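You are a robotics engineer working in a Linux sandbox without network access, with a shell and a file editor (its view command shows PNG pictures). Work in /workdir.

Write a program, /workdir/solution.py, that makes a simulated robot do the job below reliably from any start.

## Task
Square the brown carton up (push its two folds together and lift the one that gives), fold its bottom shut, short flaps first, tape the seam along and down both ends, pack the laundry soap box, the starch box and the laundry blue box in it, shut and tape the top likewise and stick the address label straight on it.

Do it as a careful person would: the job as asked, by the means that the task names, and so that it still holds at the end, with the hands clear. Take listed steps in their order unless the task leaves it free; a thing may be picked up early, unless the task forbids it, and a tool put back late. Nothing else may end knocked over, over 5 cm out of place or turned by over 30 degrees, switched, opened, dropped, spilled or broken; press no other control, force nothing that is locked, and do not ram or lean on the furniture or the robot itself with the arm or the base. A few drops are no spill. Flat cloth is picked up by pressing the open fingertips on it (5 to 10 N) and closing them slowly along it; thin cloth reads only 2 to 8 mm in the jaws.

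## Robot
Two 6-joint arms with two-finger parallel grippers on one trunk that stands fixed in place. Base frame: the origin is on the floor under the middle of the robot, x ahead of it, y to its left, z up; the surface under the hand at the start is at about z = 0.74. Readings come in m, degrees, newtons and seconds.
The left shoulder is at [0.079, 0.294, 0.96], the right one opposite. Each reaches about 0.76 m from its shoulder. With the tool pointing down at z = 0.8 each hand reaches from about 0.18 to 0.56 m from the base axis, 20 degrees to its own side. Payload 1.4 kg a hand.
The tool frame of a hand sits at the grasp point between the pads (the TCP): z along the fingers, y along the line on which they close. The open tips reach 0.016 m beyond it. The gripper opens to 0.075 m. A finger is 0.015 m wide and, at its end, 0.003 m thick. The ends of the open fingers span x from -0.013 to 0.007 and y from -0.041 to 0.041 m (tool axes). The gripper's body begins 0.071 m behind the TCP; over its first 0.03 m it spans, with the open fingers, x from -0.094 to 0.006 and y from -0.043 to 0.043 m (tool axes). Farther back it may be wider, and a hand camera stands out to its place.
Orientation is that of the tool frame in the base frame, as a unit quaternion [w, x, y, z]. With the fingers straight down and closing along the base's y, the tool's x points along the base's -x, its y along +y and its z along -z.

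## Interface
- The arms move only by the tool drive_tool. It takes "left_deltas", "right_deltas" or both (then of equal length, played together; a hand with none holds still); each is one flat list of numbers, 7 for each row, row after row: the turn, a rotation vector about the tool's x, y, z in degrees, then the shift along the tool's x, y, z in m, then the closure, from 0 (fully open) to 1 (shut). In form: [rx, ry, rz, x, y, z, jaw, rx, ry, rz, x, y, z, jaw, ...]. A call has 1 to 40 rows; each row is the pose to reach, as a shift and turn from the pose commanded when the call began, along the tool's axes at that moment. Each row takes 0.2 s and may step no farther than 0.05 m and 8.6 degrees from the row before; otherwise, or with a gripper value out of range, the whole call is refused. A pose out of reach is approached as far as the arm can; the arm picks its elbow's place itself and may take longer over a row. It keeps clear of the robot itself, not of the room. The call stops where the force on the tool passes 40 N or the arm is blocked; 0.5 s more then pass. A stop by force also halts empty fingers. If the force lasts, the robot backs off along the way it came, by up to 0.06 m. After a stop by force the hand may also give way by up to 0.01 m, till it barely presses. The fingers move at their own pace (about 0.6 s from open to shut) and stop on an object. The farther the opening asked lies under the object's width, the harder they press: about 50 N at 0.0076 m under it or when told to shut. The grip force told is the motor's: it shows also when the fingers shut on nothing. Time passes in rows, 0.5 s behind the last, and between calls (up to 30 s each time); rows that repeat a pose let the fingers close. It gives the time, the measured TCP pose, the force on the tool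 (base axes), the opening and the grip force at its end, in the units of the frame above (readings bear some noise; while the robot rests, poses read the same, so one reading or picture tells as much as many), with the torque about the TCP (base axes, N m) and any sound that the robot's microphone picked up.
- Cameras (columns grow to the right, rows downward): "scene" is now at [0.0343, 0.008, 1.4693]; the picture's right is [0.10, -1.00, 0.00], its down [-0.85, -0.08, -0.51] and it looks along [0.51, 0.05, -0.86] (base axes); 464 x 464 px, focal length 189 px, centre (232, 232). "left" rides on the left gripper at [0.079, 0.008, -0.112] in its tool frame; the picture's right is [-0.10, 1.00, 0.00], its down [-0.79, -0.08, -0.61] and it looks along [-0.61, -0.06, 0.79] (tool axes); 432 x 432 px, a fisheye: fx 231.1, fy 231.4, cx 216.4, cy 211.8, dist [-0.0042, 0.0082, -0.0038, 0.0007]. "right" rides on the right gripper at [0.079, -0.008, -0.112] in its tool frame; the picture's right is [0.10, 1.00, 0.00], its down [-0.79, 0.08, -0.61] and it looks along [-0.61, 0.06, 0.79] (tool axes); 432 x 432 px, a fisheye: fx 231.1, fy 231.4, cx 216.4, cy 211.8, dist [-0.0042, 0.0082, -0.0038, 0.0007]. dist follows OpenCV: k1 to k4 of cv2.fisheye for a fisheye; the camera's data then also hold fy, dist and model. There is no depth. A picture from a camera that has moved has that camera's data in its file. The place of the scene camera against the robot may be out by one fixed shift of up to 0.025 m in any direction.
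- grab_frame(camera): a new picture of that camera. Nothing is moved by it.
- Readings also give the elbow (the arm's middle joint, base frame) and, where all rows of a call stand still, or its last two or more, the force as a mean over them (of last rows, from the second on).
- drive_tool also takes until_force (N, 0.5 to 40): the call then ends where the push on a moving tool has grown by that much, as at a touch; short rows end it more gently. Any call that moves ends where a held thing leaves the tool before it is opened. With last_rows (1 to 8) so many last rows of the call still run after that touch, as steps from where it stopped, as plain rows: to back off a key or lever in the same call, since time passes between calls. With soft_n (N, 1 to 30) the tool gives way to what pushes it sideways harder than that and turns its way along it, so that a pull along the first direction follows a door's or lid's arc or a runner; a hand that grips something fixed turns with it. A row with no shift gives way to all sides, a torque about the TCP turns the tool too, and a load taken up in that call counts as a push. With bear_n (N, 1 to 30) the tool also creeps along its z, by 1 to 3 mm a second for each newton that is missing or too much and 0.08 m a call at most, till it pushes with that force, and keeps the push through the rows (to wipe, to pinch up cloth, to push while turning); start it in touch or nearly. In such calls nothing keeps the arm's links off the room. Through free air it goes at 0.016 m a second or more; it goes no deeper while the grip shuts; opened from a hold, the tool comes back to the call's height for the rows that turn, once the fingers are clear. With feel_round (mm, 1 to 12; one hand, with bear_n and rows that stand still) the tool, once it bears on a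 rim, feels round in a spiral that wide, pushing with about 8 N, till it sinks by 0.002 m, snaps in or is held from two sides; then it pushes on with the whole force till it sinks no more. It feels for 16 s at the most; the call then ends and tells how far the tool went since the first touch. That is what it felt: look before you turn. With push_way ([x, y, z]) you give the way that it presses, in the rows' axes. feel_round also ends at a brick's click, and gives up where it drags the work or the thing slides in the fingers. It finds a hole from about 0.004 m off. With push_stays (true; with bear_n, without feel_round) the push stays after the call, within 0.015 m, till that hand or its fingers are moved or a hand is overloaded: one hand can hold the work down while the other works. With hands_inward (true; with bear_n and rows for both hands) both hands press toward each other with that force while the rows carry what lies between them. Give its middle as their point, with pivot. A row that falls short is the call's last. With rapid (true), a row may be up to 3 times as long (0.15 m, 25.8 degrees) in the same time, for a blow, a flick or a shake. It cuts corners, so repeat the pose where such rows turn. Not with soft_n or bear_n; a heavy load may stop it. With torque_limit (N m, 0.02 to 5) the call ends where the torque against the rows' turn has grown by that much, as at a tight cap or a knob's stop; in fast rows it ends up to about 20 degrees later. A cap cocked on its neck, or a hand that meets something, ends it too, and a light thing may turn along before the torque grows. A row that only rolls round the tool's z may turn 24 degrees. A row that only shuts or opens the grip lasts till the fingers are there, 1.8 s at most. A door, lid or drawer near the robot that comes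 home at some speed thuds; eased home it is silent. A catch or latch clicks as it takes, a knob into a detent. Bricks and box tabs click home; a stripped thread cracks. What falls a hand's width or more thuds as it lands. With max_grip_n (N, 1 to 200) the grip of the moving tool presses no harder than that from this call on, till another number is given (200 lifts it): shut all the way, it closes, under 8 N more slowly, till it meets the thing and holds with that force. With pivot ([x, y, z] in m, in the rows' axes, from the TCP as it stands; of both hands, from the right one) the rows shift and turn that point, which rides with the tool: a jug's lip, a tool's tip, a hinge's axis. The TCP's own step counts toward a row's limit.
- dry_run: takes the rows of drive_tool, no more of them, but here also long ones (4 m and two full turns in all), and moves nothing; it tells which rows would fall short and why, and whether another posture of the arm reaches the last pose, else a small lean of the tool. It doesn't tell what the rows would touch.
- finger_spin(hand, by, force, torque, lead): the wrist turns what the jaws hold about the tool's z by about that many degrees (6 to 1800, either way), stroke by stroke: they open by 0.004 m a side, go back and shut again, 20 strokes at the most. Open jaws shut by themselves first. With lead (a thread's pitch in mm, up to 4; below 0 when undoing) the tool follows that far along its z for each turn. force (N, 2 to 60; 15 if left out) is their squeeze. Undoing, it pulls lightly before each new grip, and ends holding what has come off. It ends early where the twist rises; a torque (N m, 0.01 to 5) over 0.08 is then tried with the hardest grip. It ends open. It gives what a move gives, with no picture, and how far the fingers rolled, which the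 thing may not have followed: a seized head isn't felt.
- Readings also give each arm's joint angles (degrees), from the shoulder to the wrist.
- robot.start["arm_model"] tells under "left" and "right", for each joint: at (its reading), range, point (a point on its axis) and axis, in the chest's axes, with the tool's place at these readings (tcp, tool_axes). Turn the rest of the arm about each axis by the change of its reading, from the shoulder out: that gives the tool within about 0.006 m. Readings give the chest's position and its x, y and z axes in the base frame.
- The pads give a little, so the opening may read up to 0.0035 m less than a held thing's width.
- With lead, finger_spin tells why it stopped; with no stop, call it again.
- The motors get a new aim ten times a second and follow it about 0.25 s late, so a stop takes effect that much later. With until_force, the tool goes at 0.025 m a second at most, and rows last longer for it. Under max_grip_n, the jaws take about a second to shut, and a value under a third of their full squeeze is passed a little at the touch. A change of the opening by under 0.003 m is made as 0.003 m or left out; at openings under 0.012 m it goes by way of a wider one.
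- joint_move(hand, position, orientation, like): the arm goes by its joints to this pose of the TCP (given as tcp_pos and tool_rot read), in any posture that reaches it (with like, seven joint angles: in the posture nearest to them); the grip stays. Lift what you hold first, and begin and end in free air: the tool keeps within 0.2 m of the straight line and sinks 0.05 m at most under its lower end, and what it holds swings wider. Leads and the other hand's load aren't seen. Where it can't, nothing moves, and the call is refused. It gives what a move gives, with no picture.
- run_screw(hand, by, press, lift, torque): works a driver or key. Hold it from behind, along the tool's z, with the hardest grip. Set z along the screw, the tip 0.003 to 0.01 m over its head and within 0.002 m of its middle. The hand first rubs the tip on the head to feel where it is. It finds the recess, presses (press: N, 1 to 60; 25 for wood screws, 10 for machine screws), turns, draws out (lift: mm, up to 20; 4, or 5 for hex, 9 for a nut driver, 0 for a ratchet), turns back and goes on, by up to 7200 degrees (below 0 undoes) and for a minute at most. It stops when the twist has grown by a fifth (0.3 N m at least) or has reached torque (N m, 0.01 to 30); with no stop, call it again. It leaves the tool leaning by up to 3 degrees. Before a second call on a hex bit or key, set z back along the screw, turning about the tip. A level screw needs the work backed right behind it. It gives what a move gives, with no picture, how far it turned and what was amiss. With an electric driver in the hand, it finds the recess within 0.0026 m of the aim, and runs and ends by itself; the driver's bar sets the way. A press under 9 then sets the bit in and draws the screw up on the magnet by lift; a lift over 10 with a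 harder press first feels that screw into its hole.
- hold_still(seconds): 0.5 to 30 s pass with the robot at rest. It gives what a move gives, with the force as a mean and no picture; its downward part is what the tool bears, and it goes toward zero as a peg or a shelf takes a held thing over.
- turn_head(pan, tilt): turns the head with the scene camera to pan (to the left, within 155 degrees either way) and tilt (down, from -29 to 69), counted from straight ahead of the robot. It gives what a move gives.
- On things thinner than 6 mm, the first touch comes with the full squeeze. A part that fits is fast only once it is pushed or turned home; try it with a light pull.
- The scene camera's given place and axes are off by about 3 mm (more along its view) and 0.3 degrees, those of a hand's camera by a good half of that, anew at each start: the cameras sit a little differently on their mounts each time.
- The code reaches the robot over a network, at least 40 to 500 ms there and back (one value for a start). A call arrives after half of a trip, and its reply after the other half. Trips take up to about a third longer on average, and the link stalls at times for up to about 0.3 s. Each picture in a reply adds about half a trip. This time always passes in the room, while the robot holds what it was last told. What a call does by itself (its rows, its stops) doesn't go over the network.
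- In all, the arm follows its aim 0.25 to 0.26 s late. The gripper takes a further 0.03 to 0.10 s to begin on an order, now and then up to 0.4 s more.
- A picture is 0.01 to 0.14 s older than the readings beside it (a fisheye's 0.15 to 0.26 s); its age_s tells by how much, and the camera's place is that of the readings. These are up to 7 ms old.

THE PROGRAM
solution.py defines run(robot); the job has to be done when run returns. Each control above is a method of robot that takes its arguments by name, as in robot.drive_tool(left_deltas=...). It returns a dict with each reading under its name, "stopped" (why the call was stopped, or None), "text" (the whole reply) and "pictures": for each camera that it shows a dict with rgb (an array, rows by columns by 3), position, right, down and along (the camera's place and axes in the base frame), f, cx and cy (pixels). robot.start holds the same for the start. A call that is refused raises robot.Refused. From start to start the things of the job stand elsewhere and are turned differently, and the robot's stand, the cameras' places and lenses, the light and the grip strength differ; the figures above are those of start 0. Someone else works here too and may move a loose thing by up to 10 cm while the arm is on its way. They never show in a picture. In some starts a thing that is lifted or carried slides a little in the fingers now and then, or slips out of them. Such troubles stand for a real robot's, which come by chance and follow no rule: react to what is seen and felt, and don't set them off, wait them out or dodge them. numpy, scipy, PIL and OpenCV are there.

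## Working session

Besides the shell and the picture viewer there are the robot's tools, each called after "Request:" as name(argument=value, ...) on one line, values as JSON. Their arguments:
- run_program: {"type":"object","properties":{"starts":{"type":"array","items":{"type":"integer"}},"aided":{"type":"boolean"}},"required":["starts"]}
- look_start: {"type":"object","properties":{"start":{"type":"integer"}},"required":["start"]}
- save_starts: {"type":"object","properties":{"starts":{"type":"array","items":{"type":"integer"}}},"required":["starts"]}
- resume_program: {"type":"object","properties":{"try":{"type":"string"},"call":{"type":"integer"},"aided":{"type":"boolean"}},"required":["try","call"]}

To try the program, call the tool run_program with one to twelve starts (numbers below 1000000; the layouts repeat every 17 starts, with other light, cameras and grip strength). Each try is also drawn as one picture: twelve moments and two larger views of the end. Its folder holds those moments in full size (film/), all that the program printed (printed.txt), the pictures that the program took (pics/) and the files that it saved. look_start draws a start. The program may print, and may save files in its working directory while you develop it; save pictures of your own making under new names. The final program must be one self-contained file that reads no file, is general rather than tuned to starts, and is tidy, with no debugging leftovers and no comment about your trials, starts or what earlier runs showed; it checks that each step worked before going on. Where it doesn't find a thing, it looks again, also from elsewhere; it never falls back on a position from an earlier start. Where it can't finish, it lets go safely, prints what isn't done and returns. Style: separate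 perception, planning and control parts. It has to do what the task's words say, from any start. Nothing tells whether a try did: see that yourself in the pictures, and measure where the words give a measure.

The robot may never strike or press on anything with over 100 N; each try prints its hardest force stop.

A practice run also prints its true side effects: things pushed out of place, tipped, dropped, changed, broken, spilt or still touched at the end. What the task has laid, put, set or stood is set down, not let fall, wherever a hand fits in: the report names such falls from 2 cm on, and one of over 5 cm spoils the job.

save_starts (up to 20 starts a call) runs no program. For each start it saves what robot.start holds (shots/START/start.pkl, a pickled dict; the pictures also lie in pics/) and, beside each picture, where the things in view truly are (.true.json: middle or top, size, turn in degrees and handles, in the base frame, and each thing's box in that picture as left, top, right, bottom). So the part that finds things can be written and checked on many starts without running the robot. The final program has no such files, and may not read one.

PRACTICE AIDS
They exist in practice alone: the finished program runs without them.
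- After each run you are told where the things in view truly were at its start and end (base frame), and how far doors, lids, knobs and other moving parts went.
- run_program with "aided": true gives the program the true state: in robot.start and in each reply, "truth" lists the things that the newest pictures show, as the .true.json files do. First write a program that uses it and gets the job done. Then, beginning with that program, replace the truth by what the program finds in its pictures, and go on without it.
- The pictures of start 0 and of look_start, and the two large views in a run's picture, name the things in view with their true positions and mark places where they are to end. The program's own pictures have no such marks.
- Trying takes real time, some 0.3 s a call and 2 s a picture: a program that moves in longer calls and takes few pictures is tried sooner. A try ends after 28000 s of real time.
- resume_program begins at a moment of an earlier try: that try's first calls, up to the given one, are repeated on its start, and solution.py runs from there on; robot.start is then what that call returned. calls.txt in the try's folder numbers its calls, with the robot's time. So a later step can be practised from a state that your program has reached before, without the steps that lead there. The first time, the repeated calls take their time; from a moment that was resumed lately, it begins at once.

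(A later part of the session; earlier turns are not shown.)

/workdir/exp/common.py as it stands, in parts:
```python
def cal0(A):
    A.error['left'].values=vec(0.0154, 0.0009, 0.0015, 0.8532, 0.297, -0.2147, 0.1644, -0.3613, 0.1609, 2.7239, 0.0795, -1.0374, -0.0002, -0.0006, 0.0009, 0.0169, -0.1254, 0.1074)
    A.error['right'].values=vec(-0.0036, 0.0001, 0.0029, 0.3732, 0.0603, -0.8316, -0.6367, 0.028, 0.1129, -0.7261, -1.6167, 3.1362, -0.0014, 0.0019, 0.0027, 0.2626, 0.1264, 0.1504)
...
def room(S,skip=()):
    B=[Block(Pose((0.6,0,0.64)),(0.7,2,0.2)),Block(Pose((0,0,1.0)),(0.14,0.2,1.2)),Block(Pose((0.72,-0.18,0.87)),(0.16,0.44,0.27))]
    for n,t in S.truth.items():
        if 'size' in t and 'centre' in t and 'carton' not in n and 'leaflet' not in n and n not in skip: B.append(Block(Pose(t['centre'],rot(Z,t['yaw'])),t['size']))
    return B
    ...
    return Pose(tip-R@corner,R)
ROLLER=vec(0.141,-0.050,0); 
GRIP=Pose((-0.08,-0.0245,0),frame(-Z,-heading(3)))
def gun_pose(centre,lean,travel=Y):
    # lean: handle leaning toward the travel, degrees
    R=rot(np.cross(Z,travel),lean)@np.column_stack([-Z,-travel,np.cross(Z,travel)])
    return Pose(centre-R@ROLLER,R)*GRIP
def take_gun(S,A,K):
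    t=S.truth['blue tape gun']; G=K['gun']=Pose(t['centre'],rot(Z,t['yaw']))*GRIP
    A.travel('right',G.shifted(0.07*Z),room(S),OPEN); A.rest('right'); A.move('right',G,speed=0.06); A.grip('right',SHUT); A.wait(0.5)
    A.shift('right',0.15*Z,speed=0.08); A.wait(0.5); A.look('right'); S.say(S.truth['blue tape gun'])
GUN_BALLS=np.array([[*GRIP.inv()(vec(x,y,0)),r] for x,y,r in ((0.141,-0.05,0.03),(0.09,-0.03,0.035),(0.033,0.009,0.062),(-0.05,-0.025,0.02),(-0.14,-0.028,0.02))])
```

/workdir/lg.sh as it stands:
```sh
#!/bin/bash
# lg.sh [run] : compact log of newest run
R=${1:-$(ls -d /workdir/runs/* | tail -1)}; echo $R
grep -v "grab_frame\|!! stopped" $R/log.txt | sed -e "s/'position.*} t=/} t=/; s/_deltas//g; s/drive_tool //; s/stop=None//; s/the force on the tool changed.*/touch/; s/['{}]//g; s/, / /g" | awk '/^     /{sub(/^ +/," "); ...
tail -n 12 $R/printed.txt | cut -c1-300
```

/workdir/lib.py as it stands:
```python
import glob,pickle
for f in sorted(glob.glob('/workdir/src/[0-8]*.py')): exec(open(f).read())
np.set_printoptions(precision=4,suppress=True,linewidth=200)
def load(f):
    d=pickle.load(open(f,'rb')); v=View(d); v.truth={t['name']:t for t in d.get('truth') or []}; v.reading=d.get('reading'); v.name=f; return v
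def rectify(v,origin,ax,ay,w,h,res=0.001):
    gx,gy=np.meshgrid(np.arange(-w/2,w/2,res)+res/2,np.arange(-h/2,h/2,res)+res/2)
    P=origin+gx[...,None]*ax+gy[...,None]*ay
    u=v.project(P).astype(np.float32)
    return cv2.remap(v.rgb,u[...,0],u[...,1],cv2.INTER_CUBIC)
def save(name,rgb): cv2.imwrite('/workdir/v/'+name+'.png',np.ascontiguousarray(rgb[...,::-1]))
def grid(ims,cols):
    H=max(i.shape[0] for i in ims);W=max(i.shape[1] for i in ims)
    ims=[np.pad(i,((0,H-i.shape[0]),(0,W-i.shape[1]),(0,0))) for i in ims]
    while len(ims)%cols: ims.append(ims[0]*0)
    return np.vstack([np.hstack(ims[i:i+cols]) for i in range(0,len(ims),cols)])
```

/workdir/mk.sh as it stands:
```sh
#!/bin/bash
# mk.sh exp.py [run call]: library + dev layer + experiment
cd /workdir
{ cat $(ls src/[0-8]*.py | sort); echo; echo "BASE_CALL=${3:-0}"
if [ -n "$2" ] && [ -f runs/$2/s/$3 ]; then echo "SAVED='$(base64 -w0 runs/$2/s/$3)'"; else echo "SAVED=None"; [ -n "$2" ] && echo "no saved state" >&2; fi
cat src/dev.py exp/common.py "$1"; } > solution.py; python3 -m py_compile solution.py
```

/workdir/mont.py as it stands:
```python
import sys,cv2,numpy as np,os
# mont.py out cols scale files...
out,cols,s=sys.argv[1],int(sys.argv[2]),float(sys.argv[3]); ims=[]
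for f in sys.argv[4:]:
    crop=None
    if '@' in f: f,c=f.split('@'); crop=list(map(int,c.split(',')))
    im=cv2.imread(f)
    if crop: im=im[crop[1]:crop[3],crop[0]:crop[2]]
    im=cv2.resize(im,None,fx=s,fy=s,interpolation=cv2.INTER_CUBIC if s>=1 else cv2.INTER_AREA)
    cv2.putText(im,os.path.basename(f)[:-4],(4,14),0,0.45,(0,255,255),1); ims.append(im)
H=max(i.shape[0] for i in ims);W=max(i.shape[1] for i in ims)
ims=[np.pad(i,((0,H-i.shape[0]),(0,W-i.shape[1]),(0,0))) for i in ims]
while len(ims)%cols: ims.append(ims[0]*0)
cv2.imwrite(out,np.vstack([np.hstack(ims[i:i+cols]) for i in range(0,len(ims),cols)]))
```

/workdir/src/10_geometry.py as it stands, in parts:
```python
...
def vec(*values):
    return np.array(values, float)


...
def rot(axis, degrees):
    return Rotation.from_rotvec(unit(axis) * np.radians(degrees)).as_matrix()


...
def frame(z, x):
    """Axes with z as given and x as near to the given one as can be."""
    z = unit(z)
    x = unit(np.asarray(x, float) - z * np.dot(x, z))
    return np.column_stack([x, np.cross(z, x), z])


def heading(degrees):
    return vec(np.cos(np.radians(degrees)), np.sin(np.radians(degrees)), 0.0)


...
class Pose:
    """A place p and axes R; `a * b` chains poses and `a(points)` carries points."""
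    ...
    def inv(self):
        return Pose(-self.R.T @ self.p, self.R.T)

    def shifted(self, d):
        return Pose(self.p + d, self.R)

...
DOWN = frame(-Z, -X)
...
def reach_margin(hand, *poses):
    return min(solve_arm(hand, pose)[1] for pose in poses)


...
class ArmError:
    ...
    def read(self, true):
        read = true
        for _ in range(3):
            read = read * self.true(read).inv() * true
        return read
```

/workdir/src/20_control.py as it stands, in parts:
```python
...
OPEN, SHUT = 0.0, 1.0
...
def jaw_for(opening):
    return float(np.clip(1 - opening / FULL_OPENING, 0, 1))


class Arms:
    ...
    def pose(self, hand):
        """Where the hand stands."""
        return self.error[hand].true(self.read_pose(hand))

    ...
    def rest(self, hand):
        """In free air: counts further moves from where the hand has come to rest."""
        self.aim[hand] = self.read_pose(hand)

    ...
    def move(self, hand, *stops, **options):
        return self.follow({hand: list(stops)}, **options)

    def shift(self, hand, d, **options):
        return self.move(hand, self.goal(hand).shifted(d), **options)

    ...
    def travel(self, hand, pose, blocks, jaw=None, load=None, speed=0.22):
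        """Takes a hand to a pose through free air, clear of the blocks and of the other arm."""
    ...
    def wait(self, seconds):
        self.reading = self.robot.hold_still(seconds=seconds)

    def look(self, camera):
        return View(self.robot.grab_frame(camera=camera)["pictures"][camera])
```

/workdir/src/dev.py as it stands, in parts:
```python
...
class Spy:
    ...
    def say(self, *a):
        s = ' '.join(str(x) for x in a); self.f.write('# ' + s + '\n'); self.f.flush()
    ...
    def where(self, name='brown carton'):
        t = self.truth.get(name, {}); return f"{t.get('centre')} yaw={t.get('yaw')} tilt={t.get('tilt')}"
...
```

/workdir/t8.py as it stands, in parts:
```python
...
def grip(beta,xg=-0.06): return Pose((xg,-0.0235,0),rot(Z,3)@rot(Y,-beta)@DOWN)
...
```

```bash
cd /workdir && python3 - <<'E'
import re
s=open('exp/common.py').read()
s=s[:s.index('ROLLER=vec')]
s+='''ROLLER=vec(0.141,-0.050,0)
GRIP=Pose((-0.06,-0.0235,-0.002),rot(Z,3)@rot(Y,-40)@DOWN)
def gun_pose(centre,lean,travel=Y):
    R=rot(np.cross(Z,travel),lean)@np.column_stack([-Z,-travel,np.cross(Z,travel)])
    return Pose(centre-R@ROLLER,R)*GRIP
def take_gun(S,A,K):
    t=S.truth['blue tape gun']; G=K['gun']=Pose(t['centre'],rot(Z,t['yaw']))*GRIP
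    A.travel('right',G.shifted(0.06*Z),room(S),OPEN); A.rest('right'); A.look('right'); A.move('right',G,speed=0.06); A.grip('right',SHUT); A.wait(0.5)
    A.shift('right',0.15*Z,speed=0.08); A.wait(0.5); A.look('right'); S.say(S.truth['blue tape gun'])
GUN_BALLS=np.array([[*GRIP.inv()(vec(x,y,0)),r] for x,y,r in ((0.141,-0.05,0.03),(0.09,-0.03,0.035),(0.033,0.009,0.062),(-0.05,-0.025,0.02),(-0.14,-0.028,0.02))])
def roller(A): return (A.pose('right')*GRIP.inv())(ROLLER)
def gunsay(S,A,tag=''):
    G=A.pose('right')*GRIP.inv(); t=S.truth['blue tape gun']
    S.say(tag,'roller',roller(A),'n',G.R[:,2],'centre',G.p,'true',t['centre'],t['yaw'],t['tilt'])
'''
open('exp/common.py','w').write(s)
E
cat > exp/e15.py <<'E'
def main(S,A,K):
    cal0(A)
    A.travel('right',Pose((0.3,-0.5,1.0),DOWN),room(S)); A.look('right'); A.look('scene')
    take_gun(S,A,K)
    t=heading(175); c=vec(0.53,-0.22,0.753+0.0125)
    L=Pose((0.45,-0.06,0.752+0.016),rot(X,-10)@frame(-Z,Y))
    A.travel('left',L.shifted(0.03*Z),room(S),jaw_for(0.0)); A.rest('left'); A.shift('left',-0.05*Z,until_force=8); A.shift('left',-0.005*Z); A.grip('left',SHUT)
    A.travel('right',gun_pose(c+0.04*Z,45,t),room(S,['blue tape gun']),load=GUN_BALLS); A.wait(1); A.look('scene'); A.look('left'); A.look('right'); gunsay(S,A)
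    A.shift('right',-0.07*Z,until_force=5); A.wait(0.5); A.look('left'); gunsay(S,A)
    A.shift('right',-0.01*Z); A.wait(0.5); gunsay(S,A)
    for i in range(3): A.shift('right',0.04*t,speed=0.04); A.wait(0.5); A.look('left'); gunsay(S,A,S.where())
    A.look('scene'); A.look('right')
E
cat > t10.py <<'E'
from lib import *
exec(open('exp/common.py').read())
t=heading(175); c=vec(0.53,-0.22,0.753+0.0125)
for d in (0,0.06,0.12,0.16): print([int(reach_margin('right',gun_pose(c+d*t,l,t))) for l in range(-45,80,15)])
print(reach_margin('left',Pose((0.45,-0.06,0.752+0.016),rot(X,-10)@frame(-Z,Y))))
E
python3 t10.py; ./mk.sh exp/e15.py
```

```text
[-192, -130, -59, 10, 34, 35, 33, 16, -25]
[-132, -71, -14, 22, 36, 34, 20, 2, -50]
[-73, -29, 5, 28, 36, 30, 9, -9, -82]
[-37, -10, 12, 30, 36, 23, 4, -13, -11]
-2.1158853270766276
```

```bash
cd /workdir && sed -i "s/rot(X,-10)@frame(-Z,Y))/frame(-Z,heading(115)))/; s/; A.grip('left',SHUT)//; s/Pose((0.45,-0.06,0.752+0.016)/Pose((0.42,-0.08,0.752+0.016)/" exp/e15.py && python3 -c "
from lib import *
print(reach_margin('left',Pose((0.42,-0.08,0.768),frame(-Z,heading(115)))))" && ./mk.sh exp/e15.py
```

```text
-35.19427839311962
```

Request:
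run_program(starts=[0], aided=true)

```text
start 0: the program crashed; ended at 15 s after 11 calls; force stops 0; side effects: order gun is still touched; picture: runs/020_start0/film.png
truly, at the start (base frame, m): brown carton middle [0.445, -0.088, 0.742], turned -88.0 degrees; laundry soap box middle [0.358, 0.17, 0.755], turned -145.0 degrees; brown carton inside top [0.403, -0.09, 0.813], turned -88.0 degrees; starch box middle [0.535, 0.088, 0.758], turned -168.0 degrees; laundry blue box middle [0.346, 0.267, 0.757], turned 44.0 degrees; address label middle [0.499, 0.217, 0.815], turned -71.0 degrees; brown carton left bottom flap middle [0.364, -0.061, 0.748], turned to 0.0 degrees (shut 90.0, open 0.0); label feeder middle [0.523, 0.225, 0.777], turned -71.0 degrees; brown carton front bottom flap middle [0.361, -0.092, 0.742], turned to 0.0 degrees (shut 90.0, open 0.0); brown carton left wall middle [0.444, -0.058, 0.748], turned to 2.0 degrees (shut 90.0, open 0.0); brown carton back bottom flap middle [0.366, -0.231, 0.751], turned to 0.0 degrees (shut 90.0, open 0.0); brown carton back wall middle [0.45, -0.228, 0.751], turned to 178.0 degrees (shut 90.0, open 0.0); brown carton left top flap middle [0.524, -0.055, 0.748], turned to 0.0 degrees (shut 90.0, open 0.0); brown carton front top flap middle [0.529, -0.085, 0.742], turned to 0.0 degrees (shut 90.0, open 0.0); brown carton back top flap middle [0.534, -0.225, 0.751], turned to 0.0 degrees (shut 90.0, open 0.0)
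truly, at the end (base frame, m): brown carton middle [0.445, -0.088, 0.742], turned -88.0 degrees; laundry soap box middle [0.358, 0.17, 0.755], turned -145.0 degrees; brown carton inside top [0.403, -0.09, 0.813], turned -88.0 degrees; starch box middle [0.535, 0.088, 0.758], turned -168.0 degrees; laundry blue box middle [0.346, 0.267, 0.757], turned 44.0 degrees; address label middle [0.499, 0.217, 0.815], turned -71.0 degrees; blue tape gun middle [0.478, -0.453, 0.905], turned 7.0 degrees; label feeder middle [0.523, 0.225, 0.777], turned -71.0 degrees; brown carton right wall middle [0.451, -0.259, 0.744], turned to 2.0 degrees (shut 90.0, open 0.0); brown carton right bottom flap middle [0.371, -0.261, 0.744], turned to -0.0 degrees (shut 90.0, open 0.0); brown carton back wall middle [0.45, -0.228, 0.751], turned to 178.0 degrees (shut 90.0, open 0.0); brown carton right top flap middle [0.531, -0.255, 0.744], turned to -0.0 degrees (shut 90.0, open 0.0); brown carton back bottom flap middle [0.366, -0.231, 0.751], turned to 0.0 degrees (shut 90.0, open 0.0); brown carton back top flap middle [0.534, -0.225, 0.751], turned to 0.0 degrees (shut 90.0, open 0.0); brown carton left bottom flap middle [0.364, -0.061, 0.748], turned to 0.0 degrees (shut 90.0, open 0.0); brown carton left wall middle [0.444, -0.058, 0.748], turned to 2.0 degrees (shut 90.0, open 0.0)
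truly, parts that move: brown carton left bottom flap turns from 90 (shut) to 0 (open) degrees: 0 at the start, 0 to 0 on the way, 0 at the end; brown carton front bottom flap turns from 90 (shut) to 0 (open) degrees: 0 at the start, 0 to 0 on the way, 0 at the end; brown carton left wall turns from 90 (shut) to 0 (open) degrees: 2 at the start, 2 to 2 on the way, 2 at the end; brown carton back bottom flap turns from 90 (shut) to 0 (open) degrees: 0 at the start, 0 to 0 on the way, 0 at the end; brown carton back wall turns from 90 (shut) to 0 (open) degrees: 178 at the start, 178 to 178 on the way, 178 at the end; brown carton left top flap turns from 90 (shut) to 0 (open) degrees: 0 at the start, 0 to 0 on the way, 0 at the end; brown carton front top flap turns from 90 (shut) to 0 (open) degrees: 0 at the start, 0 to 0 on the way, 0 at the end; brown carton back top flap turns from 90 (shut) to 0 (open) degrees: 0 at the start, 0 to 0 on the way, 0 at the end
Traceback (most recent call last):
  File "solution.py", line 575, in run
    try: main(S, A, S.keep)
         ~~~~^^^^^^^^^^^^^^
  File "solution.py", line 655, in main
    A.travel('left',L.shifted(0.03*Z),room(S),jaw_for(0.0)); A.rest('left'); A.shift('left',-0.05*Z,until_force=8); A.shift('left',-0.005*Z)
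    ~~~~~~~~^^^^^^^^^^^^^^^^^^^^^^^^^^^^^^^^^^^^^^^^^^^^^^^
  File "solution.py", line 421, in travel
    raise StepFailed(f"the {hand} hand finds no clear way")
<run_path>.StepFailed: the left hand finds no clear way
```

```bash
cd /workdir && cat > exp/e15.py <<'E'
def main(S,A,K):
    cal0(A)
    t=heading(175); c=vec(0.53,-0.22,0.753+0.0125)
    L=Pose((0.42,-0.07,0.752+0.016),frame(-Z+0.4*heading(-70),heading(110)))
    A.travel('left',L.shifted(0.03*Z),room(S),jaw_for(0.075)); A.rest('left'); A.shift('left',-0.05*Z,until_force=8); A.shift('left',-0.005*Z)
    A.travel('right',gun_pose(c+0.04*Z,45,t),room(S,['blue tape gun']),load=GUN_BALLS); A.wait(1); A.look('scene'); A.look('left'); A.look('right'); gunsay(S,A)
    A.shift('right',-0.07*Z,until_force=5); A.wait(0.5); A.look('left'); gunsay(S,A)
    A.shift('right',-0.01*Z); A.wait(0.5); gunsay(S,A)
    for i in range(3): A.shift('right',0.04*t,speed=0.04); A.wait(0.5); A.look('left'); gunsay(S,A,S.where())
    A.look('scene'); A.look('right')
E
python3 -c "
from lib import *
print(reach_margin('left',Pose((0.42,-0.07,0.768),frame(-Z+0.4*heading(-70),heading(110)))))" && ./mk.sh exp/e15.py 020_start0 11; ./lg.sh
```

```text
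54.55073796544232
/workdir/runs/020_start0

1 right: 11 t=2.9  R p=[0.3037 -0.4999 1.0037] F=[-3.3 1.8 -2.3] o=0.0749
4 right: 6 t=5.7  R p=[0.4325 -0.4829 0.8261] F=[-0.4 -0.3 0.6] o=0.0749
6 right: 6 t=8.1  R p=[0.4346 -0.4791 0.7652] F=[-0.7 -1.1 1.2] o=0.0749
7 right: 1 t=9.4  R p=[0.435 -0.4793 0.7648] F=[-0.1 -1.8 3.2] o=0.022
8 hold_still seconds: 0.5 t=10.7  L p=[0.3469 0.1897 0.9557] F=[-0.7 -0.5 0.4] o=0.0749 R p=[0.435 -0.4793 0.7648] F=[-0.2 -1.1 3.1] o=0.022
9 right: 10 t=13.4  R p=[0.4244 -0.478 0.9055] F=[0.4 0.3 -5.6] o=0.0217
10 hold_still seconds: 0.5 t=14.6  L p=[0.3469 0.1897 0.9557] F=[0.6 -0.1 -0.4] o=0.0749 R p=[0.4245 -0.4781 0.9056] F=[0.0 0.5 -5.6] o=0.0217
# name: blue tape gun centre: [0.478 -0.453 0.905] size: [0.307 0.125 0.058] yaw: 7.0 tilt: 3 foot_top_z: [0.866 0.944] handles: [[0.387 -0.482 0.91]]
  File "<frozen runpy>", line 88, in _run_code
  File "solution.py", line 575, in run
    try: main(S, A, S.keep)
         ~~~~^^^^^^^^^^^^^^
  File "solution.py", line 655, in main
    A.travel('left',L.shifted(0.03*Z),room(S),jaw_for(0.0)); A.rest('left'); A.shift('left',-0.05*Z,until_force=8); A.shift('left',-0.005*Z)
    ~~~~~~~~^^^^^^^^^^^^^^^^^^^^^^^^^^^^^^^^^^^^^^^^^^^^^^^
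  File "solution.py", line 421, in travel
    raise StepFailed(f"the {hand} hand finds no clear way")
<run_path>.StepFailed: the left hand finds no clear way
```

Request:
resume_program(try="020_start0", call=11, aided=true)

```text
start 0: the program ran to its end; ended at 46 s after 24 calls; force stops 0; side effects: order carton left bottom is still touched; order gun is still touched; picture: runs/021_start0/film.png
truly, at the start (base frame, m): brown carton middle [0.445, -0.088, 0.742], turned -88.0 degrees; laundry soap box middle [0.358, 0.17, 0.755], turned -145.0 degrees; brown carton inside top [0.403, -0.09, 0.813], turned -88.0 degrees; starch box middle [0.535, 0.088, 0.758], turned -168.0 degrees; laundry blue box middle [0.346, 0.267, 0.757], turned 44.0 degrees; address label middle [0.499, 0.217, 0.815], turned -71.0 degrees; brown carton left bottom flap middle [0.364, -0.061, 0.748], turned to 0.0 degrees (shut 90.0, open 0.0); label feeder middle [0.523, 0.225, 0.777], turned -71.0 degrees; brown carton front bottom flap middle [0.361, -0.092, 0.742], turned to 0.0 degrees (shut 90.0, open 0.0); brown carton left wall middle [0.444, -0.058, 0.748], turned to 2.0 degrees (shut 90.0, open 0.0); brown carton back bottom flap middle [0.366, -0.231, 0.751], turned to 0.0 degrees (shut 90.0, open 0.0); brown carton back wall middle [0.45, -0.228, 0.751], turned to 178.0 degrees (shut 90.0, open 0.0); brown carton left top flap middle [0.524, -0.055, 0.748], turned to 0.0 degrees (shut 90.0, open 0.0); brown carton front top flap middle [0.529, -0.085, 0.742], turned to 0.0 degrees (shut 90.0, open 0.0); brown carton back top flap middle [0.534, -0.225, 0.751], turned to 0.0 degrees (shut 90.0, open 0.0)
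truly, at the end (base frame, m): brown carton middle [0.445, -0.089, 0.742], turned -88.0 degrees; laundry soap box middle [0.358, 0.17, 0.755], turned -145.0 degrees; brown carton inside top [0.403, -0.09, 0.813], turned -88.0 degrees; starch box middle [0.535, 0.088, 0.758], turned -168.0 degrees; laundry blue box middle [0.346, 0.267, 0.757], turned 44.0 degrees; address label middle [0.499, 0.217, 0.815], turned -71.0 degrees; brown carton left wall middle [0.444, -0.059, 0.748], turned to 2.0 degrees (shut 90.0, open 0.0); brown carton left bottom flap middle [0.364, -0.061, 0.748], turned to 0.4 degrees (shut 90.0, open 0.0); brown carton front bottom flap middle [0.361, -0.092, 0.742], turned to 0.0 degrees (shut 90.0, open 0.0); blue tape gun middle [0.338, -0.203, 0.896], turned -4.0 degrees; brown carton left top flap middle [0.524, -0.056, 0.748], turned to 0.0 degrees (shut 90.0, open 0.0); brown carton front top flap middle [0.529, -0.086, 0.742], turned to 0.0 degrees (shut 90.0, open 0.0); brown carton back wall middle [0.45, -0.228, 0.75], turned to 178.0 degrees (shut 90.0, open 0.0); brown carton back bottom flap middle [0.366, -0.231, 0.75], turned to 0.0 degrees (shut 90.0, open 0.0); brown carton back top flap middle [0.534, -0.225, 0.75], turned to 0.5 degrees (shut 90.0, open 0.0); label feeder middle [0.523, 0.225, 0.777], turned -71.0 degrees
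truly, parts that move: brown carton left bottom flap turns from 90 (shut) to 0 (open) degrees: 0 at the start, 0 to 0.4 on the way, 0.4 at the end; brown carton front bottom flap turns from 90 (shut) to 0 (open) degrees: 0 at the start, 0 to 0 on the way, 0 at the end; brown carton left wall turns from 90 (shut) to 0 (open) degrees: 2 at the start, 2 to 2 on the way, 2 at the end; brown carton back bottom flap turns from 90 (shut) to 0 (open) degrees: 0 at the start, 0 to 0 on the way, 0 at the end; brown carton back wall turns from 90 (shut) to 0 (open) degrees: 178 at the start, 178 to 178 on the way, 178 at the end; brown carton left top flap turns from 90 (shut) to 0 (open) degrees: 0 at the start, 0 to 0 on the way, 0 at the end; brown carton front top flap turns from 90 (shut) to 0 (open) degrees: 0 at the start, 0 to 0 on the way, 0 at the end; brown carton back top flap turns from 90 (shut) to 0 (open) degrees: 0 at the start, 0 to 0.5 on the way, 0.5 at the end
```

```bash
cd /workdir && ./lg.sh | head -40; R=$(ls -d runs/* | tail -1); python3 mont.py v/a.png 3 1.0 $R/k/*left.png $R/k/*right.png $R/k/*scene.png
```

```text
/workdir/runs/021_start0

12 left: 10 t=17.8  L p=[0.4157 -0.0769 0.8064] F=[-4.7 4.3 0.2] o=0.0749
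13 left: 2 until_force: 8 t=20.3 stop=stopped in row 2 (left hand): touch L p=[0.416 -0.0796 0.7753] F=[2.4 -1.6 2.4] o=0.0749
14 left: 1 t=21.3  L p=[0.4158 -0.0795 0.7738] F=[-1.3 2.7 7.8] o=0.0749
15 right: 18 t=25.7  R p=[0.3987 -0.2029 0.94] F=[1.4 -1.8 -2.4] o=0.0217
16 hold_still seconds: 1 t=27.4  L p=[0.4158 -0.0796 0.7738] F=[-1.0 1.9 7.1] o=0.0749 R p=[0.3984 -0.2028 0.9398] F=[0.8 -0.7 -3.0] o=0.0217
#  roller [ 0.5041 -0.228   0.7741] n [-0.1303 -0.9912  0.0228] centre [ 0.4561 -0.2184  0.9154] true [0.447 -0.217 0.914] -8.0 89
20 right: 3 until_force: 5 t=30.8 stop=stopped in row 2 (right hand): touch R p=[0.402 -0.2011 0.9204] F=[0.1 -0.1 -1.6] o=0.0217
21 hold_still seconds: 0.5 t=32.1  L p=[0.416 -0.0795 0.7749] F=[-1.5 0.3 3.2] o=0.0749 R p=[0.4018 -0.2011 0.9202] F=[0.6 -0.4 0.5] o=0.0217
#  roller [ 0.521  -0.2216  0.7635] n [-0.1034 -0.9946  0.0048] centre [ 0.4616 -0.2147  0.9006] true [0.454 -0.213 0.899] -5.0 90
23 right: 1 t=33.4  R p=[0.4031 -0.2002 0.9153] F=[-0.7 -0.2 1.9] o=0.0217
24 hold_still seconds: 0.5 t=34.6  L p=[0.416 -0.0796 0.775] F=[-0.5 0.2 2.5] o=0.0749 R p=[0.4031 -0.2002 0.9153] F=[-0.3 -0.2 2.4] o=0.0217
#  roller [ 0.5276 -0.2196  0.7627] n [-0.0951 -0.9955  0.0011] centre [ 0.4636 -0.2133  0.8978] true [0.456 -0.212 0.897] -4.0 90
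25 right: 6 t=36.6  R p=[0.3646 -0.1982 0.9149] F=[2.7 0.2 -1.8] o=0.0217
26 hold_still seconds: 0.5 t=37.8  L p=[0.416 -0.0796 0.775] F=[-0.7 -0.4 2.3] o=0.0749 R p=[0.3646 -0.1982 0.9148] F=[2.0 0.4 -0.6] o=0.0217
# [0.445 -0.089 0.742] yaw=-88.0 tilt=0 roller [ 0.4907 -0.2174  0.7635] n [-0.0947 -0.9955  0.0054] centre [ 0.4255 -0.2104  0.898 ] true [0.417 -0.208 0.896] -4.0 90
28 right: 6 t=40.4  R p=[0.3241 -0.195 0.9149] F=[0.4 -1.4 1.8] o=0.0217
29 hold_still seconds: 0.5 t=41.6  L p=[0.416 -0.0796 0.775] F=[0.0 1.0 2.0] o=0.0749 R p=[0.3241 -0.195 0.9149] F=[0.6 -0.4 1.0] o=0.0217
# [0.445 -0.089 0.742] yaw=-88.0 tilt=0 roller [ 0.4497 -0.2131  0.7632] n [-0.0937 -0.9956  0.006 ] centre [ 0.3851 -0.2062  0.898 ] true [0.377 -0.206 0.896] -4.0 90
31 right: 6 t=44.0  R p=[0.2843 -0.1928 0.915] F=[2.7 -1.5 -0.2] o=0.0217
32 hold_still seconds: 0.5 t=45.2  L p=[0.416 -0.0796 0.775] F=[0.1 0.5 1.7] o=0.0749 R p=[0.2843 -0.1928 0.915] F=[1.9 0.1 0.3] o=0.0217
# [0.445 -0.089 0.742] yaw=-88.0 tilt=0 roller [ 0.4104 -0.21    0.7635] n [-0.0946 -0.9955  0.0058] centre [ 0.3456 -0.2031  0.8982] true [0.338 -0.203 0.896] -4.0 90
```

View /workdir/v/a.png

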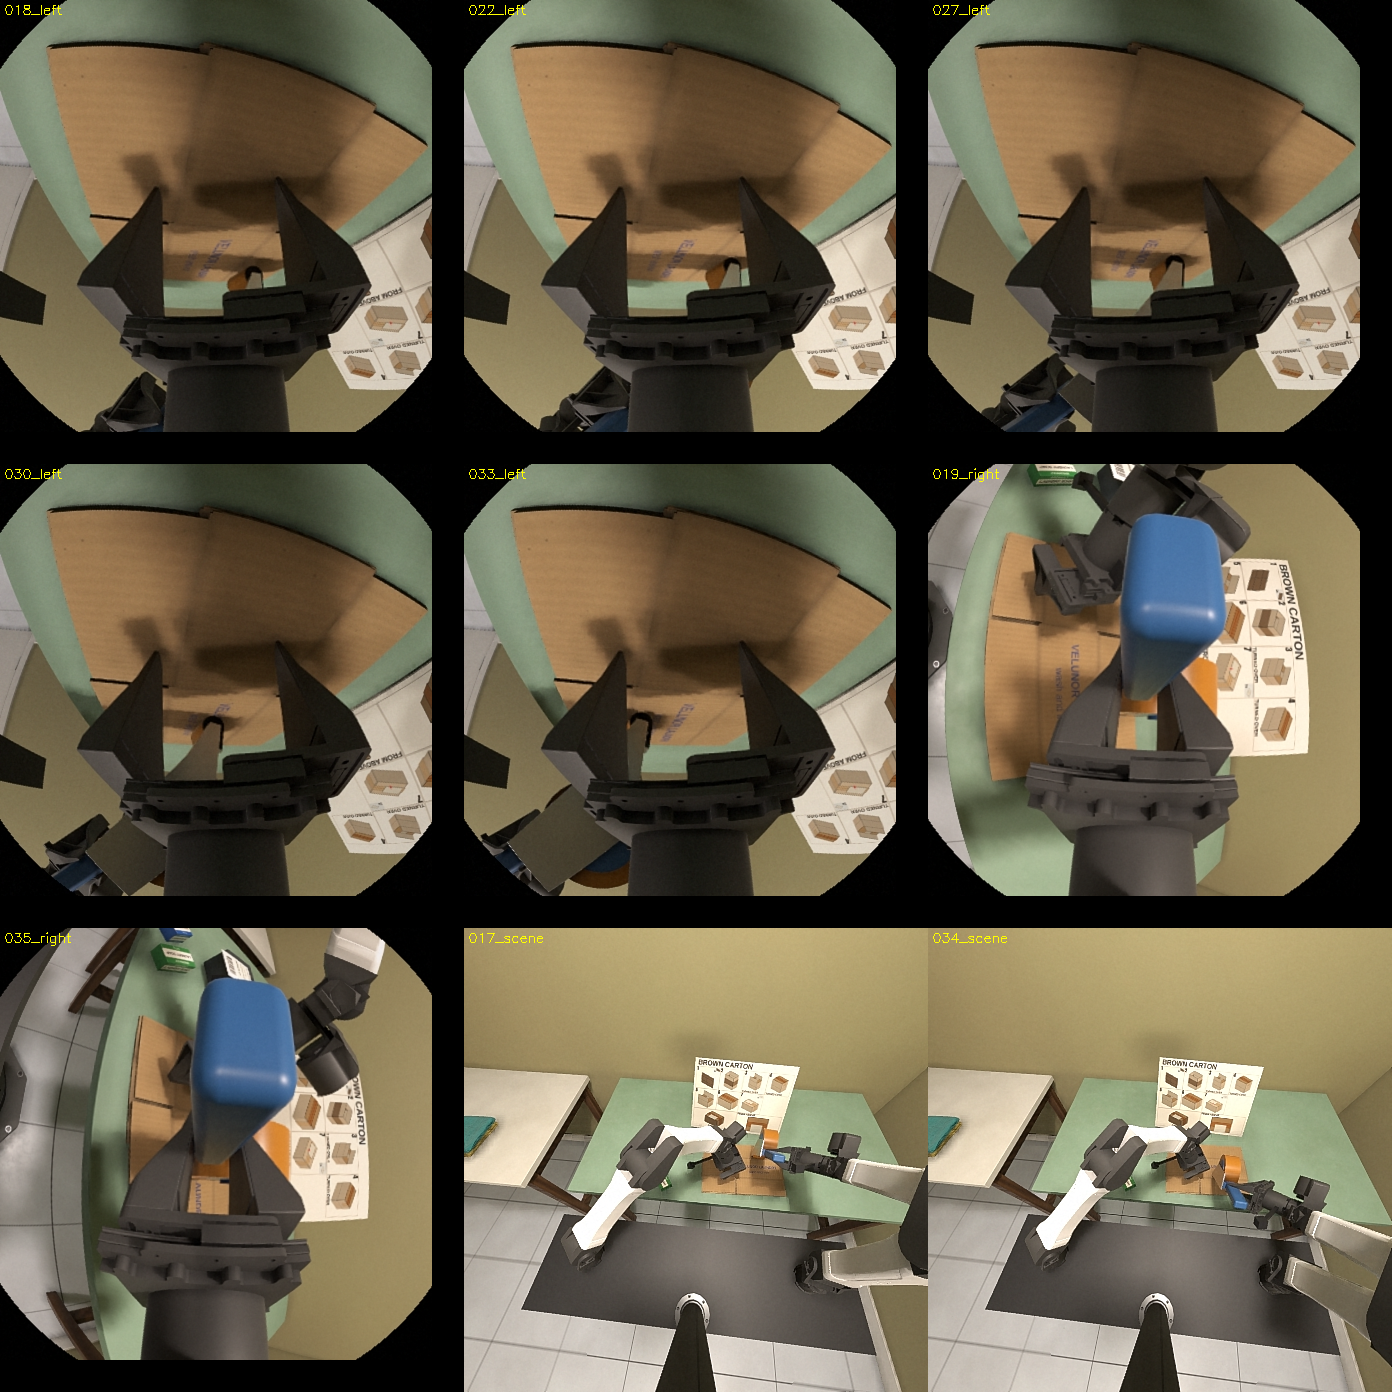

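```bash
cd /workdir && R=runs/021_start0; ls $R/film; python3 - <<'E'
from lib import *
ims=[cv2.resize(load(f).rgb[225:320,150:300][::-1,::-1],None,fx=4,fy=4,interpolation=cv2.INTER_CUBIC) for f in sorted(glob.glob('runs/021_start0/k/*left.pkl'))]
ims.append(cv2.resize(load('runs/021_start0/k/034_scene.pkl').rgb[195:290,215:365],None,fx=4,fy=4,interpolation=cv2.INTER_CUBIC))
save('a',grid(ims,2))
E
```

```text
00_0s.png
01_6s.png
02_13s.png
03_20s.png
04_26s.png
05_28s.png
06_28s.png
07_33s.png
08_40s.png
09_45s.png
10_46s.png
11_46s.png
```

View /workdir/v/a.png

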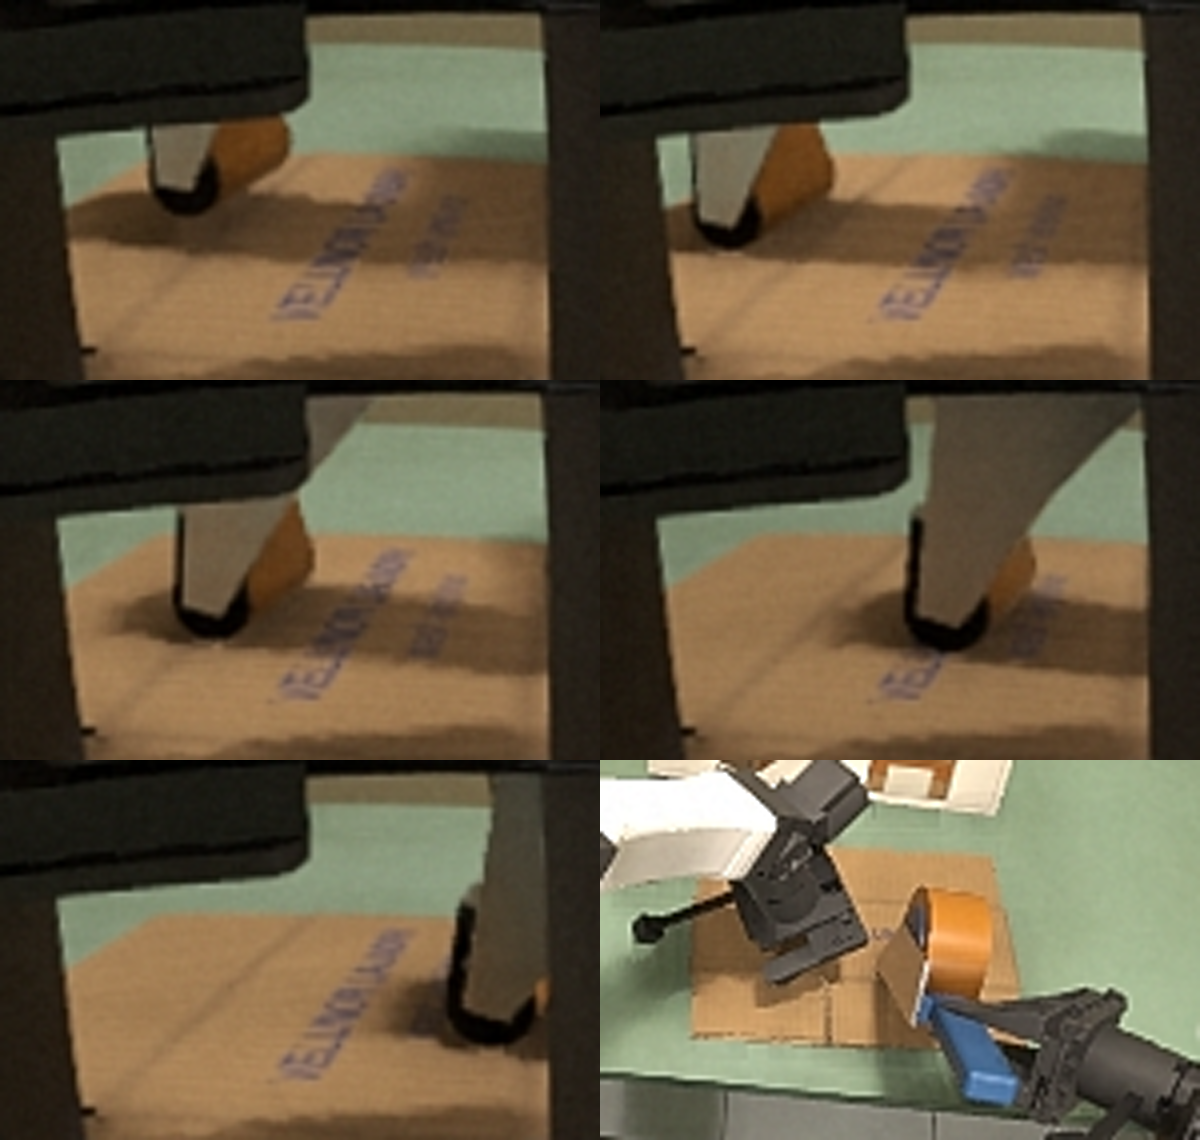

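```bash
cd /workdir && python3 -c "
import cv2; im=cv2.imread('runs/021_start0/film.png'); print(im.shape); print(cv2.imread('runs/021_start0/film/11_46s.png').shape)"; tail -5 runs/021_start0/calls.txt | cut -c1-300; cat > exp/e16.py <<'E'
def main(S,A,K):
    cal0(A)
    t=heading(175); c=vec(0.53,-0.22,0.753+0.0125)
    A.shift('right',-0.04*Z,speed=0.04); A.shift('left',-0.01*Z); A.wait(0.5); gunsay(S,A); print(A.reading['text'])
    for i in range(3): A.shift('right',0.04*t,speed=0.04); print(A.reading['text'][-300:]); A.wait(0.5); A.look('left'); gunsay(S,A,S.where())
    A.shift('right',0.08*Z,speed=0.04);A.wait(0.5); A.look('left'); gunsay(S,A,S.where())
    A.look('scene')
E
./mk.sh exp/e16.py 021_start0 24
```

```text
(1000, 1280, 3)
(400, 640, 3)
31 44.0 s drive_tool
32 45.2 s hold_still
33 45.4 s grab_frame
34 45.8 s grab_frame
35 46.1 s grab_frame
```

Request:
resume_program(try="021_start0", call=24, aided=true)

```text
start 0: the program ran to its end; ended at 55 s after 16 calls; force stops 0; side effects: order carton left is still touched; order carton left bottom is still touched; order gun is still touched; picture: runs/022_start0/film.png
truly, at the start (base frame, m): brown carton middle [0.445, -0.088, 0.742], turned -88.0 degrees; laundry soap box middle [0.358, 0.17, 0.755], turned -145.0 degrees; brown carton inside top [0.403, -0.09, 0.813], turned -88.0 degrees; starch box middle [0.535, 0.088, 0.758], turned -168.0 degrees; laundry blue box middle [0.346, 0.267, 0.757], turned 44.0 degrees; address label middle [0.499, 0.217, 0.815], turned -71.0 degrees; brown carton left bottom flap middle [0.364, -0.061, 0.748], turned to 0.0 degrees (shut 90.0, open 0.0); label feeder middle [0.523, 0.225, 0.777], turned -71.0 degrees; brown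 carton front bottom flap middle [0.361, -0.092, 0.742], turned to 0.0 degrees (shut 90.0, open 0.0); brown carton left wall middle [0.444, -0.058, 0.748], turned to 2.0 degrees (shut 90.0, open 0.0); brown carton back bottom flap middle [0.366, -0.231, 0.751], turned to 0.0 degrees (shut 90.0, open 0.0); brown carton back wall middle [0.45, -0.228, 0.751], turned to 178.0 degrees (shut 90.0, open 0.0); brown carton left top flap middle [0.524, -0.055, 0.748], turned to 0.0 degrees (shut 90.0, open 0.0); brown carton front top flap middle [0.529, -0.085, 0.742], turned to 0.0 degrees (shut 90.0, open 0.0); brown carton back top flap middle [0.534, -0.225, 0.751], turned to 0.0 degrees (shut 90.0, open 0.0)
truly, at the end (base frame, m): brown carton middle [0.445, -0.089, 0.742], turned -88.0 degrees; laundry soap box middle [0.358, 0.17, 0.755], turned -145.0 degrees; brown carton inside top [0.403, -0.09, 0.813], turned -88.0 degrees; starch box middle [0.535, 0.088, 0.758], turned -168.0 degrees; laundry blue box middle [0.346, 0.267, 0.757], turned 44.0 degrees; address label middle [0.499, 0.217, 0.815], turned -71.0 degrees; brown carton left wall middle [0.444, -0.059, 0.748], turned to 2.0 degrees (shut 90.0, open 0.0); brown carton left bottom flap middle [0.364, -0.062, 0.748], turned to 0.3 degrees (shut 90.0, open 0.0); brown carton front bottom flap middle [0.361, -0.092, 0.742], turned to 0.0 degrees (shut 90.0, open 0.0); blue tape gun middle [0.328, -0.205, 0.918], turned -6.0 degrees; brown carton left top flap middle [0.524, -0.056, 0.748], turned to 0.0 degrees (shut 90.0, open 0.0); brown carton front top flap middle [0.529, -0.086, 0.742], turned to 0.1 degrees (shut 90.0, open 0.0); brown carton back wall middle [0.45, -0.229, 0.75], turned to 178.0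 degrees (shut 90.0, open 0.0); brown carton back bottom flap middle [0.366, -0.232, 0.75], turned to 0.0 degrees (shut 90.0, open 0.0); brown carton back top flap middle [0.534, -0.226, 0.75], turned to 0.5 degrees (shut 90.0, open 0.0); label feeder middle [0.523, 0.225, 0.777], turned -71.0 degrees
truly, parts that move: brown carton left bottom flap turns from 90 (shut) to 0 (open) degrees: 0 at the start, 0 to 0.4 on the way, 0.3 at the end; brown carton front bottom flap turns from 90 (shut) to 0 (open) degrees: 0 at the start, 0 to 0 on the way, 0 at the end; brown carton left wall turns from 90 (shut) to 0 (open) degrees: 2 at the start, 2 to 2 on the way, 2 at the end; brown carton back bottom flap turns from 90 (shut) to 0 (open) degrees: 0 at the start, 0 to 0 on the way, 0 at the end; brown carton back wall turns from 90 (shut) to 0 (open) degrees: 178 at the start, 178 to 178 on the way, 178 at the end; brown carton left top flap turns from 90 (shut) to 0 (open) degrees: 0 at the start, 0 to 0 on the way, 0 at the end; brown carton front top flap turns from 90 (shut) to 0 (open) degrees: 0 at the start, 0 to 0.1 on the way, 0.1 at the end; brown carton back top flap turns from 90 (shut) to 0 (open) degrees: 0 at the start, 0 to 0.7 on the way, 0.5 at the end
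time_s: 38.8
left_tcp_pos: [0.4157, -0.0796, 0.7722]
left_tool_rot: [0.176, 0.548, 0.809, -0.124]
left_force: [-1.7, 3.1, 11.4]
left_mean force: [-1.62, 2.9, 12.47]
left_wrist_torque: [0.06, 0.23, -0.07]
left_opening: 0.0749
left_grip_force: 0.1
left_joint angles: [45.5, 54.3, 0.0, 73.8, 29.0, 80.2, -20.8]
left_elbow: [0.2241, 0.133, 1.114]
right_tcp_pos: [0.4087, -0.1984, 0.8896]
right_tool_rot: [0.067, 0.424, 0.716, 0.55]
right_force: [-0.9, -0.1, 5.5]
right_mean force: [-0.27, -0.25, 6.18]
right_wrist_torque: [-0.13, -1.02, -0.05]
right_opening: 0.0217
right_grip_force: 49.9
right_joint angles: [-10.0, 20.0, 0.0, 144.8, -32.7, 35.1, 77.3]
right_elbow: [0.169, -0.3189, 1.208]
chest position: [-0.0004, 0.0001, 0.9601]
chest axes: [[1.0, 0.0, 0.0003], [0.0, 1.0, -0.0001], [-0.0003, 0.0001, 1.0]]
head pan, tilt: [5.6, 59.0]
gles: [-10.8, 14.6, 0.0, 153.8, -35.5, 35.0, 75.8]
right_elbow: [0.1448, -0.3161, 1.216]
right joints allow a turn about the tool's z of: [30.0, -210.0]
chest position: [-0.0003, 0.0001, 0.9601]
chest axes: [[1.0, 0.0, 0.0003], [0.0, 1.0, -0.0001], [-0.0003, 0.0001, 1.0]]
head pan, tilt: [5.6, 59.0]
ngles: [-12.4, 8.4, 0.0, 162.6, -36.6, 33.7, 73.8]
right_elbow: [0.117, -0.3121, 1.2212]
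right joints allow a turn about the tool's z of: [40.0, -190.0]
chest position: [-0.0003, 0.0001, 0.9601]
chest axes: [[1.0, 0.0, 0.0003], [0.0, 1.0, -0.0001], [-0.0003, 0.0001, 1.0]]
head pan, tilt: [5.6, 59.0]
 angles: [-14.6, 0.8, 0.0, 170.7, -34.6, 32.0, 70.7]
right_elbow: [0.083, -0.3059, 1.224]
right joints allow a turn about the tool's z of: [30.0, -70.0]
chest position: [-0.0003, 0.0001, 0.9601]
chest axes: [[1.0, 0.0, 0.0003], [0.0, 1.0, -0.0001], [-0.0003, 0.0001, 1.0]]
head pan, tilt: [5.6, 59.0]
```

```bash
cd /workdir && ./lg.sh | head -16; head -30 $(ls -d runs/* | tail -1)/printed.txt | cut -c1-200; cat > z.py <<'E'
from lib import *
import sys
R=sorted(glob.glob('runs/*'))[-1]
ims=[cv2.resize(load(f).rgb[225:320,150:300][::-1,::-1],None,fx=3,fy=3,interpolation=cv2.INTER_CUBIC) for f in sorted(glob.glob(R+'/k/*left.pkl'))]
ims+=[cv2.resize(load(f).rgb[195:290,215:365],None,fx=3,fy=3,interpolation=cv2.INTER_CUBIC) for f in sorted(glob.glob(R+'/k/*scene.pkl'))]
save('a',grid(ims,3))
E
python3 z.py
```

```text
/workdir/runs/022_start0

25 right: 6 t=36.6  R p=[0.4091 -0.1979 0.8902] F=[-1.0 -0.4 7.2] o=0.0217
26 left: 1 t=37.6  L p=[0.4157 -0.0796 0.7722] F=[-0.7 2.4 12.6] o=0.0749
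27 hold_still seconds: 0.5 t=38.8  L p=[0.4157 -0.0796 0.7722] F=[-1.7 3.1 11.4] o=0.0749 R p=[0.4087 -0.1984 0.8896] F=[-0.9 -0.1 5.5] o=0.0217
#  roller [ 0.5537 -0.213   0.7559] n [-0.0466 -0.9989  0.0044] centre [ 0.4716 -0.2086  0.8809] true [0.465 -0.207 0.883] -1.0 90
28 right: 6 t=40.8  R p=[0.3711 -0.1958 0.8884] F=[2.0 0.9 3.4] o=0.022
29 hold_still seconds: 0.5 t=42.0  L p=[0.4156 -0.0797 0.7721] F=[-0.9 2.6 14.0] o=0.0749 R p=[0.371 -0.1958 0.8884] F=[2.5 0.4 3.3] o=0.022
# [0.445 -0.089 0.742] yaw=-88.0 tilt=0 roller [ 0.5166 -0.2111  0.7555] n [-0.0501 -0.9987  0.0126] centre [ 0.4341 -0.2054  0.8801] true [0.427 -0.203 0.882] -1.0 90
31 right: 6 t=44.4  R p=[0.3303 -0.1937 0.8881] F=[1.8 0.1 4.8] o=0.022
32 hold_still seconds: 0.5 t=45.6  L p=[0.4156 -0.0797 0.7721] F=[-2.5 3.2 13.6] o=0.0749 R p=[0.3302 -0.1937 0.888] F=[1.4 1.2 4.1] o=0.022
# [0.445 -0.089 0.742] yaw=-88.0 tilt=0 roller [ 0.4764 -0.2077  0.7556] n [-0.0479 -0.9988  0.0126] centre [ 0.3936 -0.2022  0.8801] true [0.387 -0.201 0.881] -1.0 90
34 right: 6 t=48.2  R p=[0.2901 -0.1914 0.8879] F=[2.2 0.9 3.4] o=0.022
35 hold_still seconds: 0.5 t=49.5  L p=[0.4156 -0.0798 0.7721] F=[-2.2 3.0 13.3] o=0.0749 R p=[0.2901 -0.1915 0.8878] F=[0.6 1.0 3.3] o=0.022
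# [0.445 -0.089 0.742] yaw=-88.0 tilt=0 roller [ 0.4372 -0.2041  0.7562] n [-0.045  -0.9989  0.0122] centre [ 0.3538 -0.1988  0.8803] true [0.347 -0.198 0.881] -1.0 90
37 right: 11 t=52.8  R p=[0.2774 -0.1942 0.9434] F=[0.2 0.6 -6.7] o=0.0217
time_s: 38.8
left_tcp_pos: [0.4157, -0.0796, 0.7722]
left_tool_rot: [0.176, 0.548, 0.809, -0.124]
left_force: [-1.7, 3.1, 11.4]
left_mean force: [-1.62, 2.9, 12.47]
left_wrist_torque: [0.06, 0.23, -0.07]
left_opening: 0.0749
left_grip_force: 0.1
left_joint angles: [45.5, 54.3, 0.0, 73.8, 29.0, 80.2, -20.8]
left_elbow: [0.2241, 0.133, 1.114]
right_tcp_pos: [0.4087, -0.1984, 0.8896]
right_tool_rot: [0.067, 0.424, 0.716, 0.55]
right_force: [-0.9, -0.1, 5.5]
right_mean force: [-0.27, -0.25, 6.18]
right_wrist_torque: [-0.13, -1.02, -0.05]
right_opening: 0.0217
right_grip_force: 49.9
right_joint angles: [-10.0, 20.0, 0.0, 144.8, -32.7, 35.1, 77.3]
right_elbow: [0.169, -0.3189, 1.208]
chest position: [-0.0004, 0.0001, 0.9601]
chest axes: [[1.0, 0.0, 0.0003], [0.0, 1.0, -0.0001], [-0.0003, 0.0001, 1.0]]
head pan, tilt: [5.6, 59.0]
gles: [-10.8, 14.6, 0.0, 153.8, -35.5, 35.0, 75.8]
right_elbow: [0.1448, -0.3161, 1.216]
right joints allow a turn about the tool's z of: [30.0, -210.0]
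chest position: [-0.0003, 0.0001, 0.9601]
chest axes: [[1.0, 0.0, 0.0003], [0.0, 1.0, -0.0001], [-0.0003, 0.0001, 1.0]]
head pan, tilt: [5.6, 59.0]
ngles: [-12.4, 8.4, 0.0, 162.6, -36.6, 33.7, 73.8]
right_elbow: [0.117, -0.3121, 1.2212]
```

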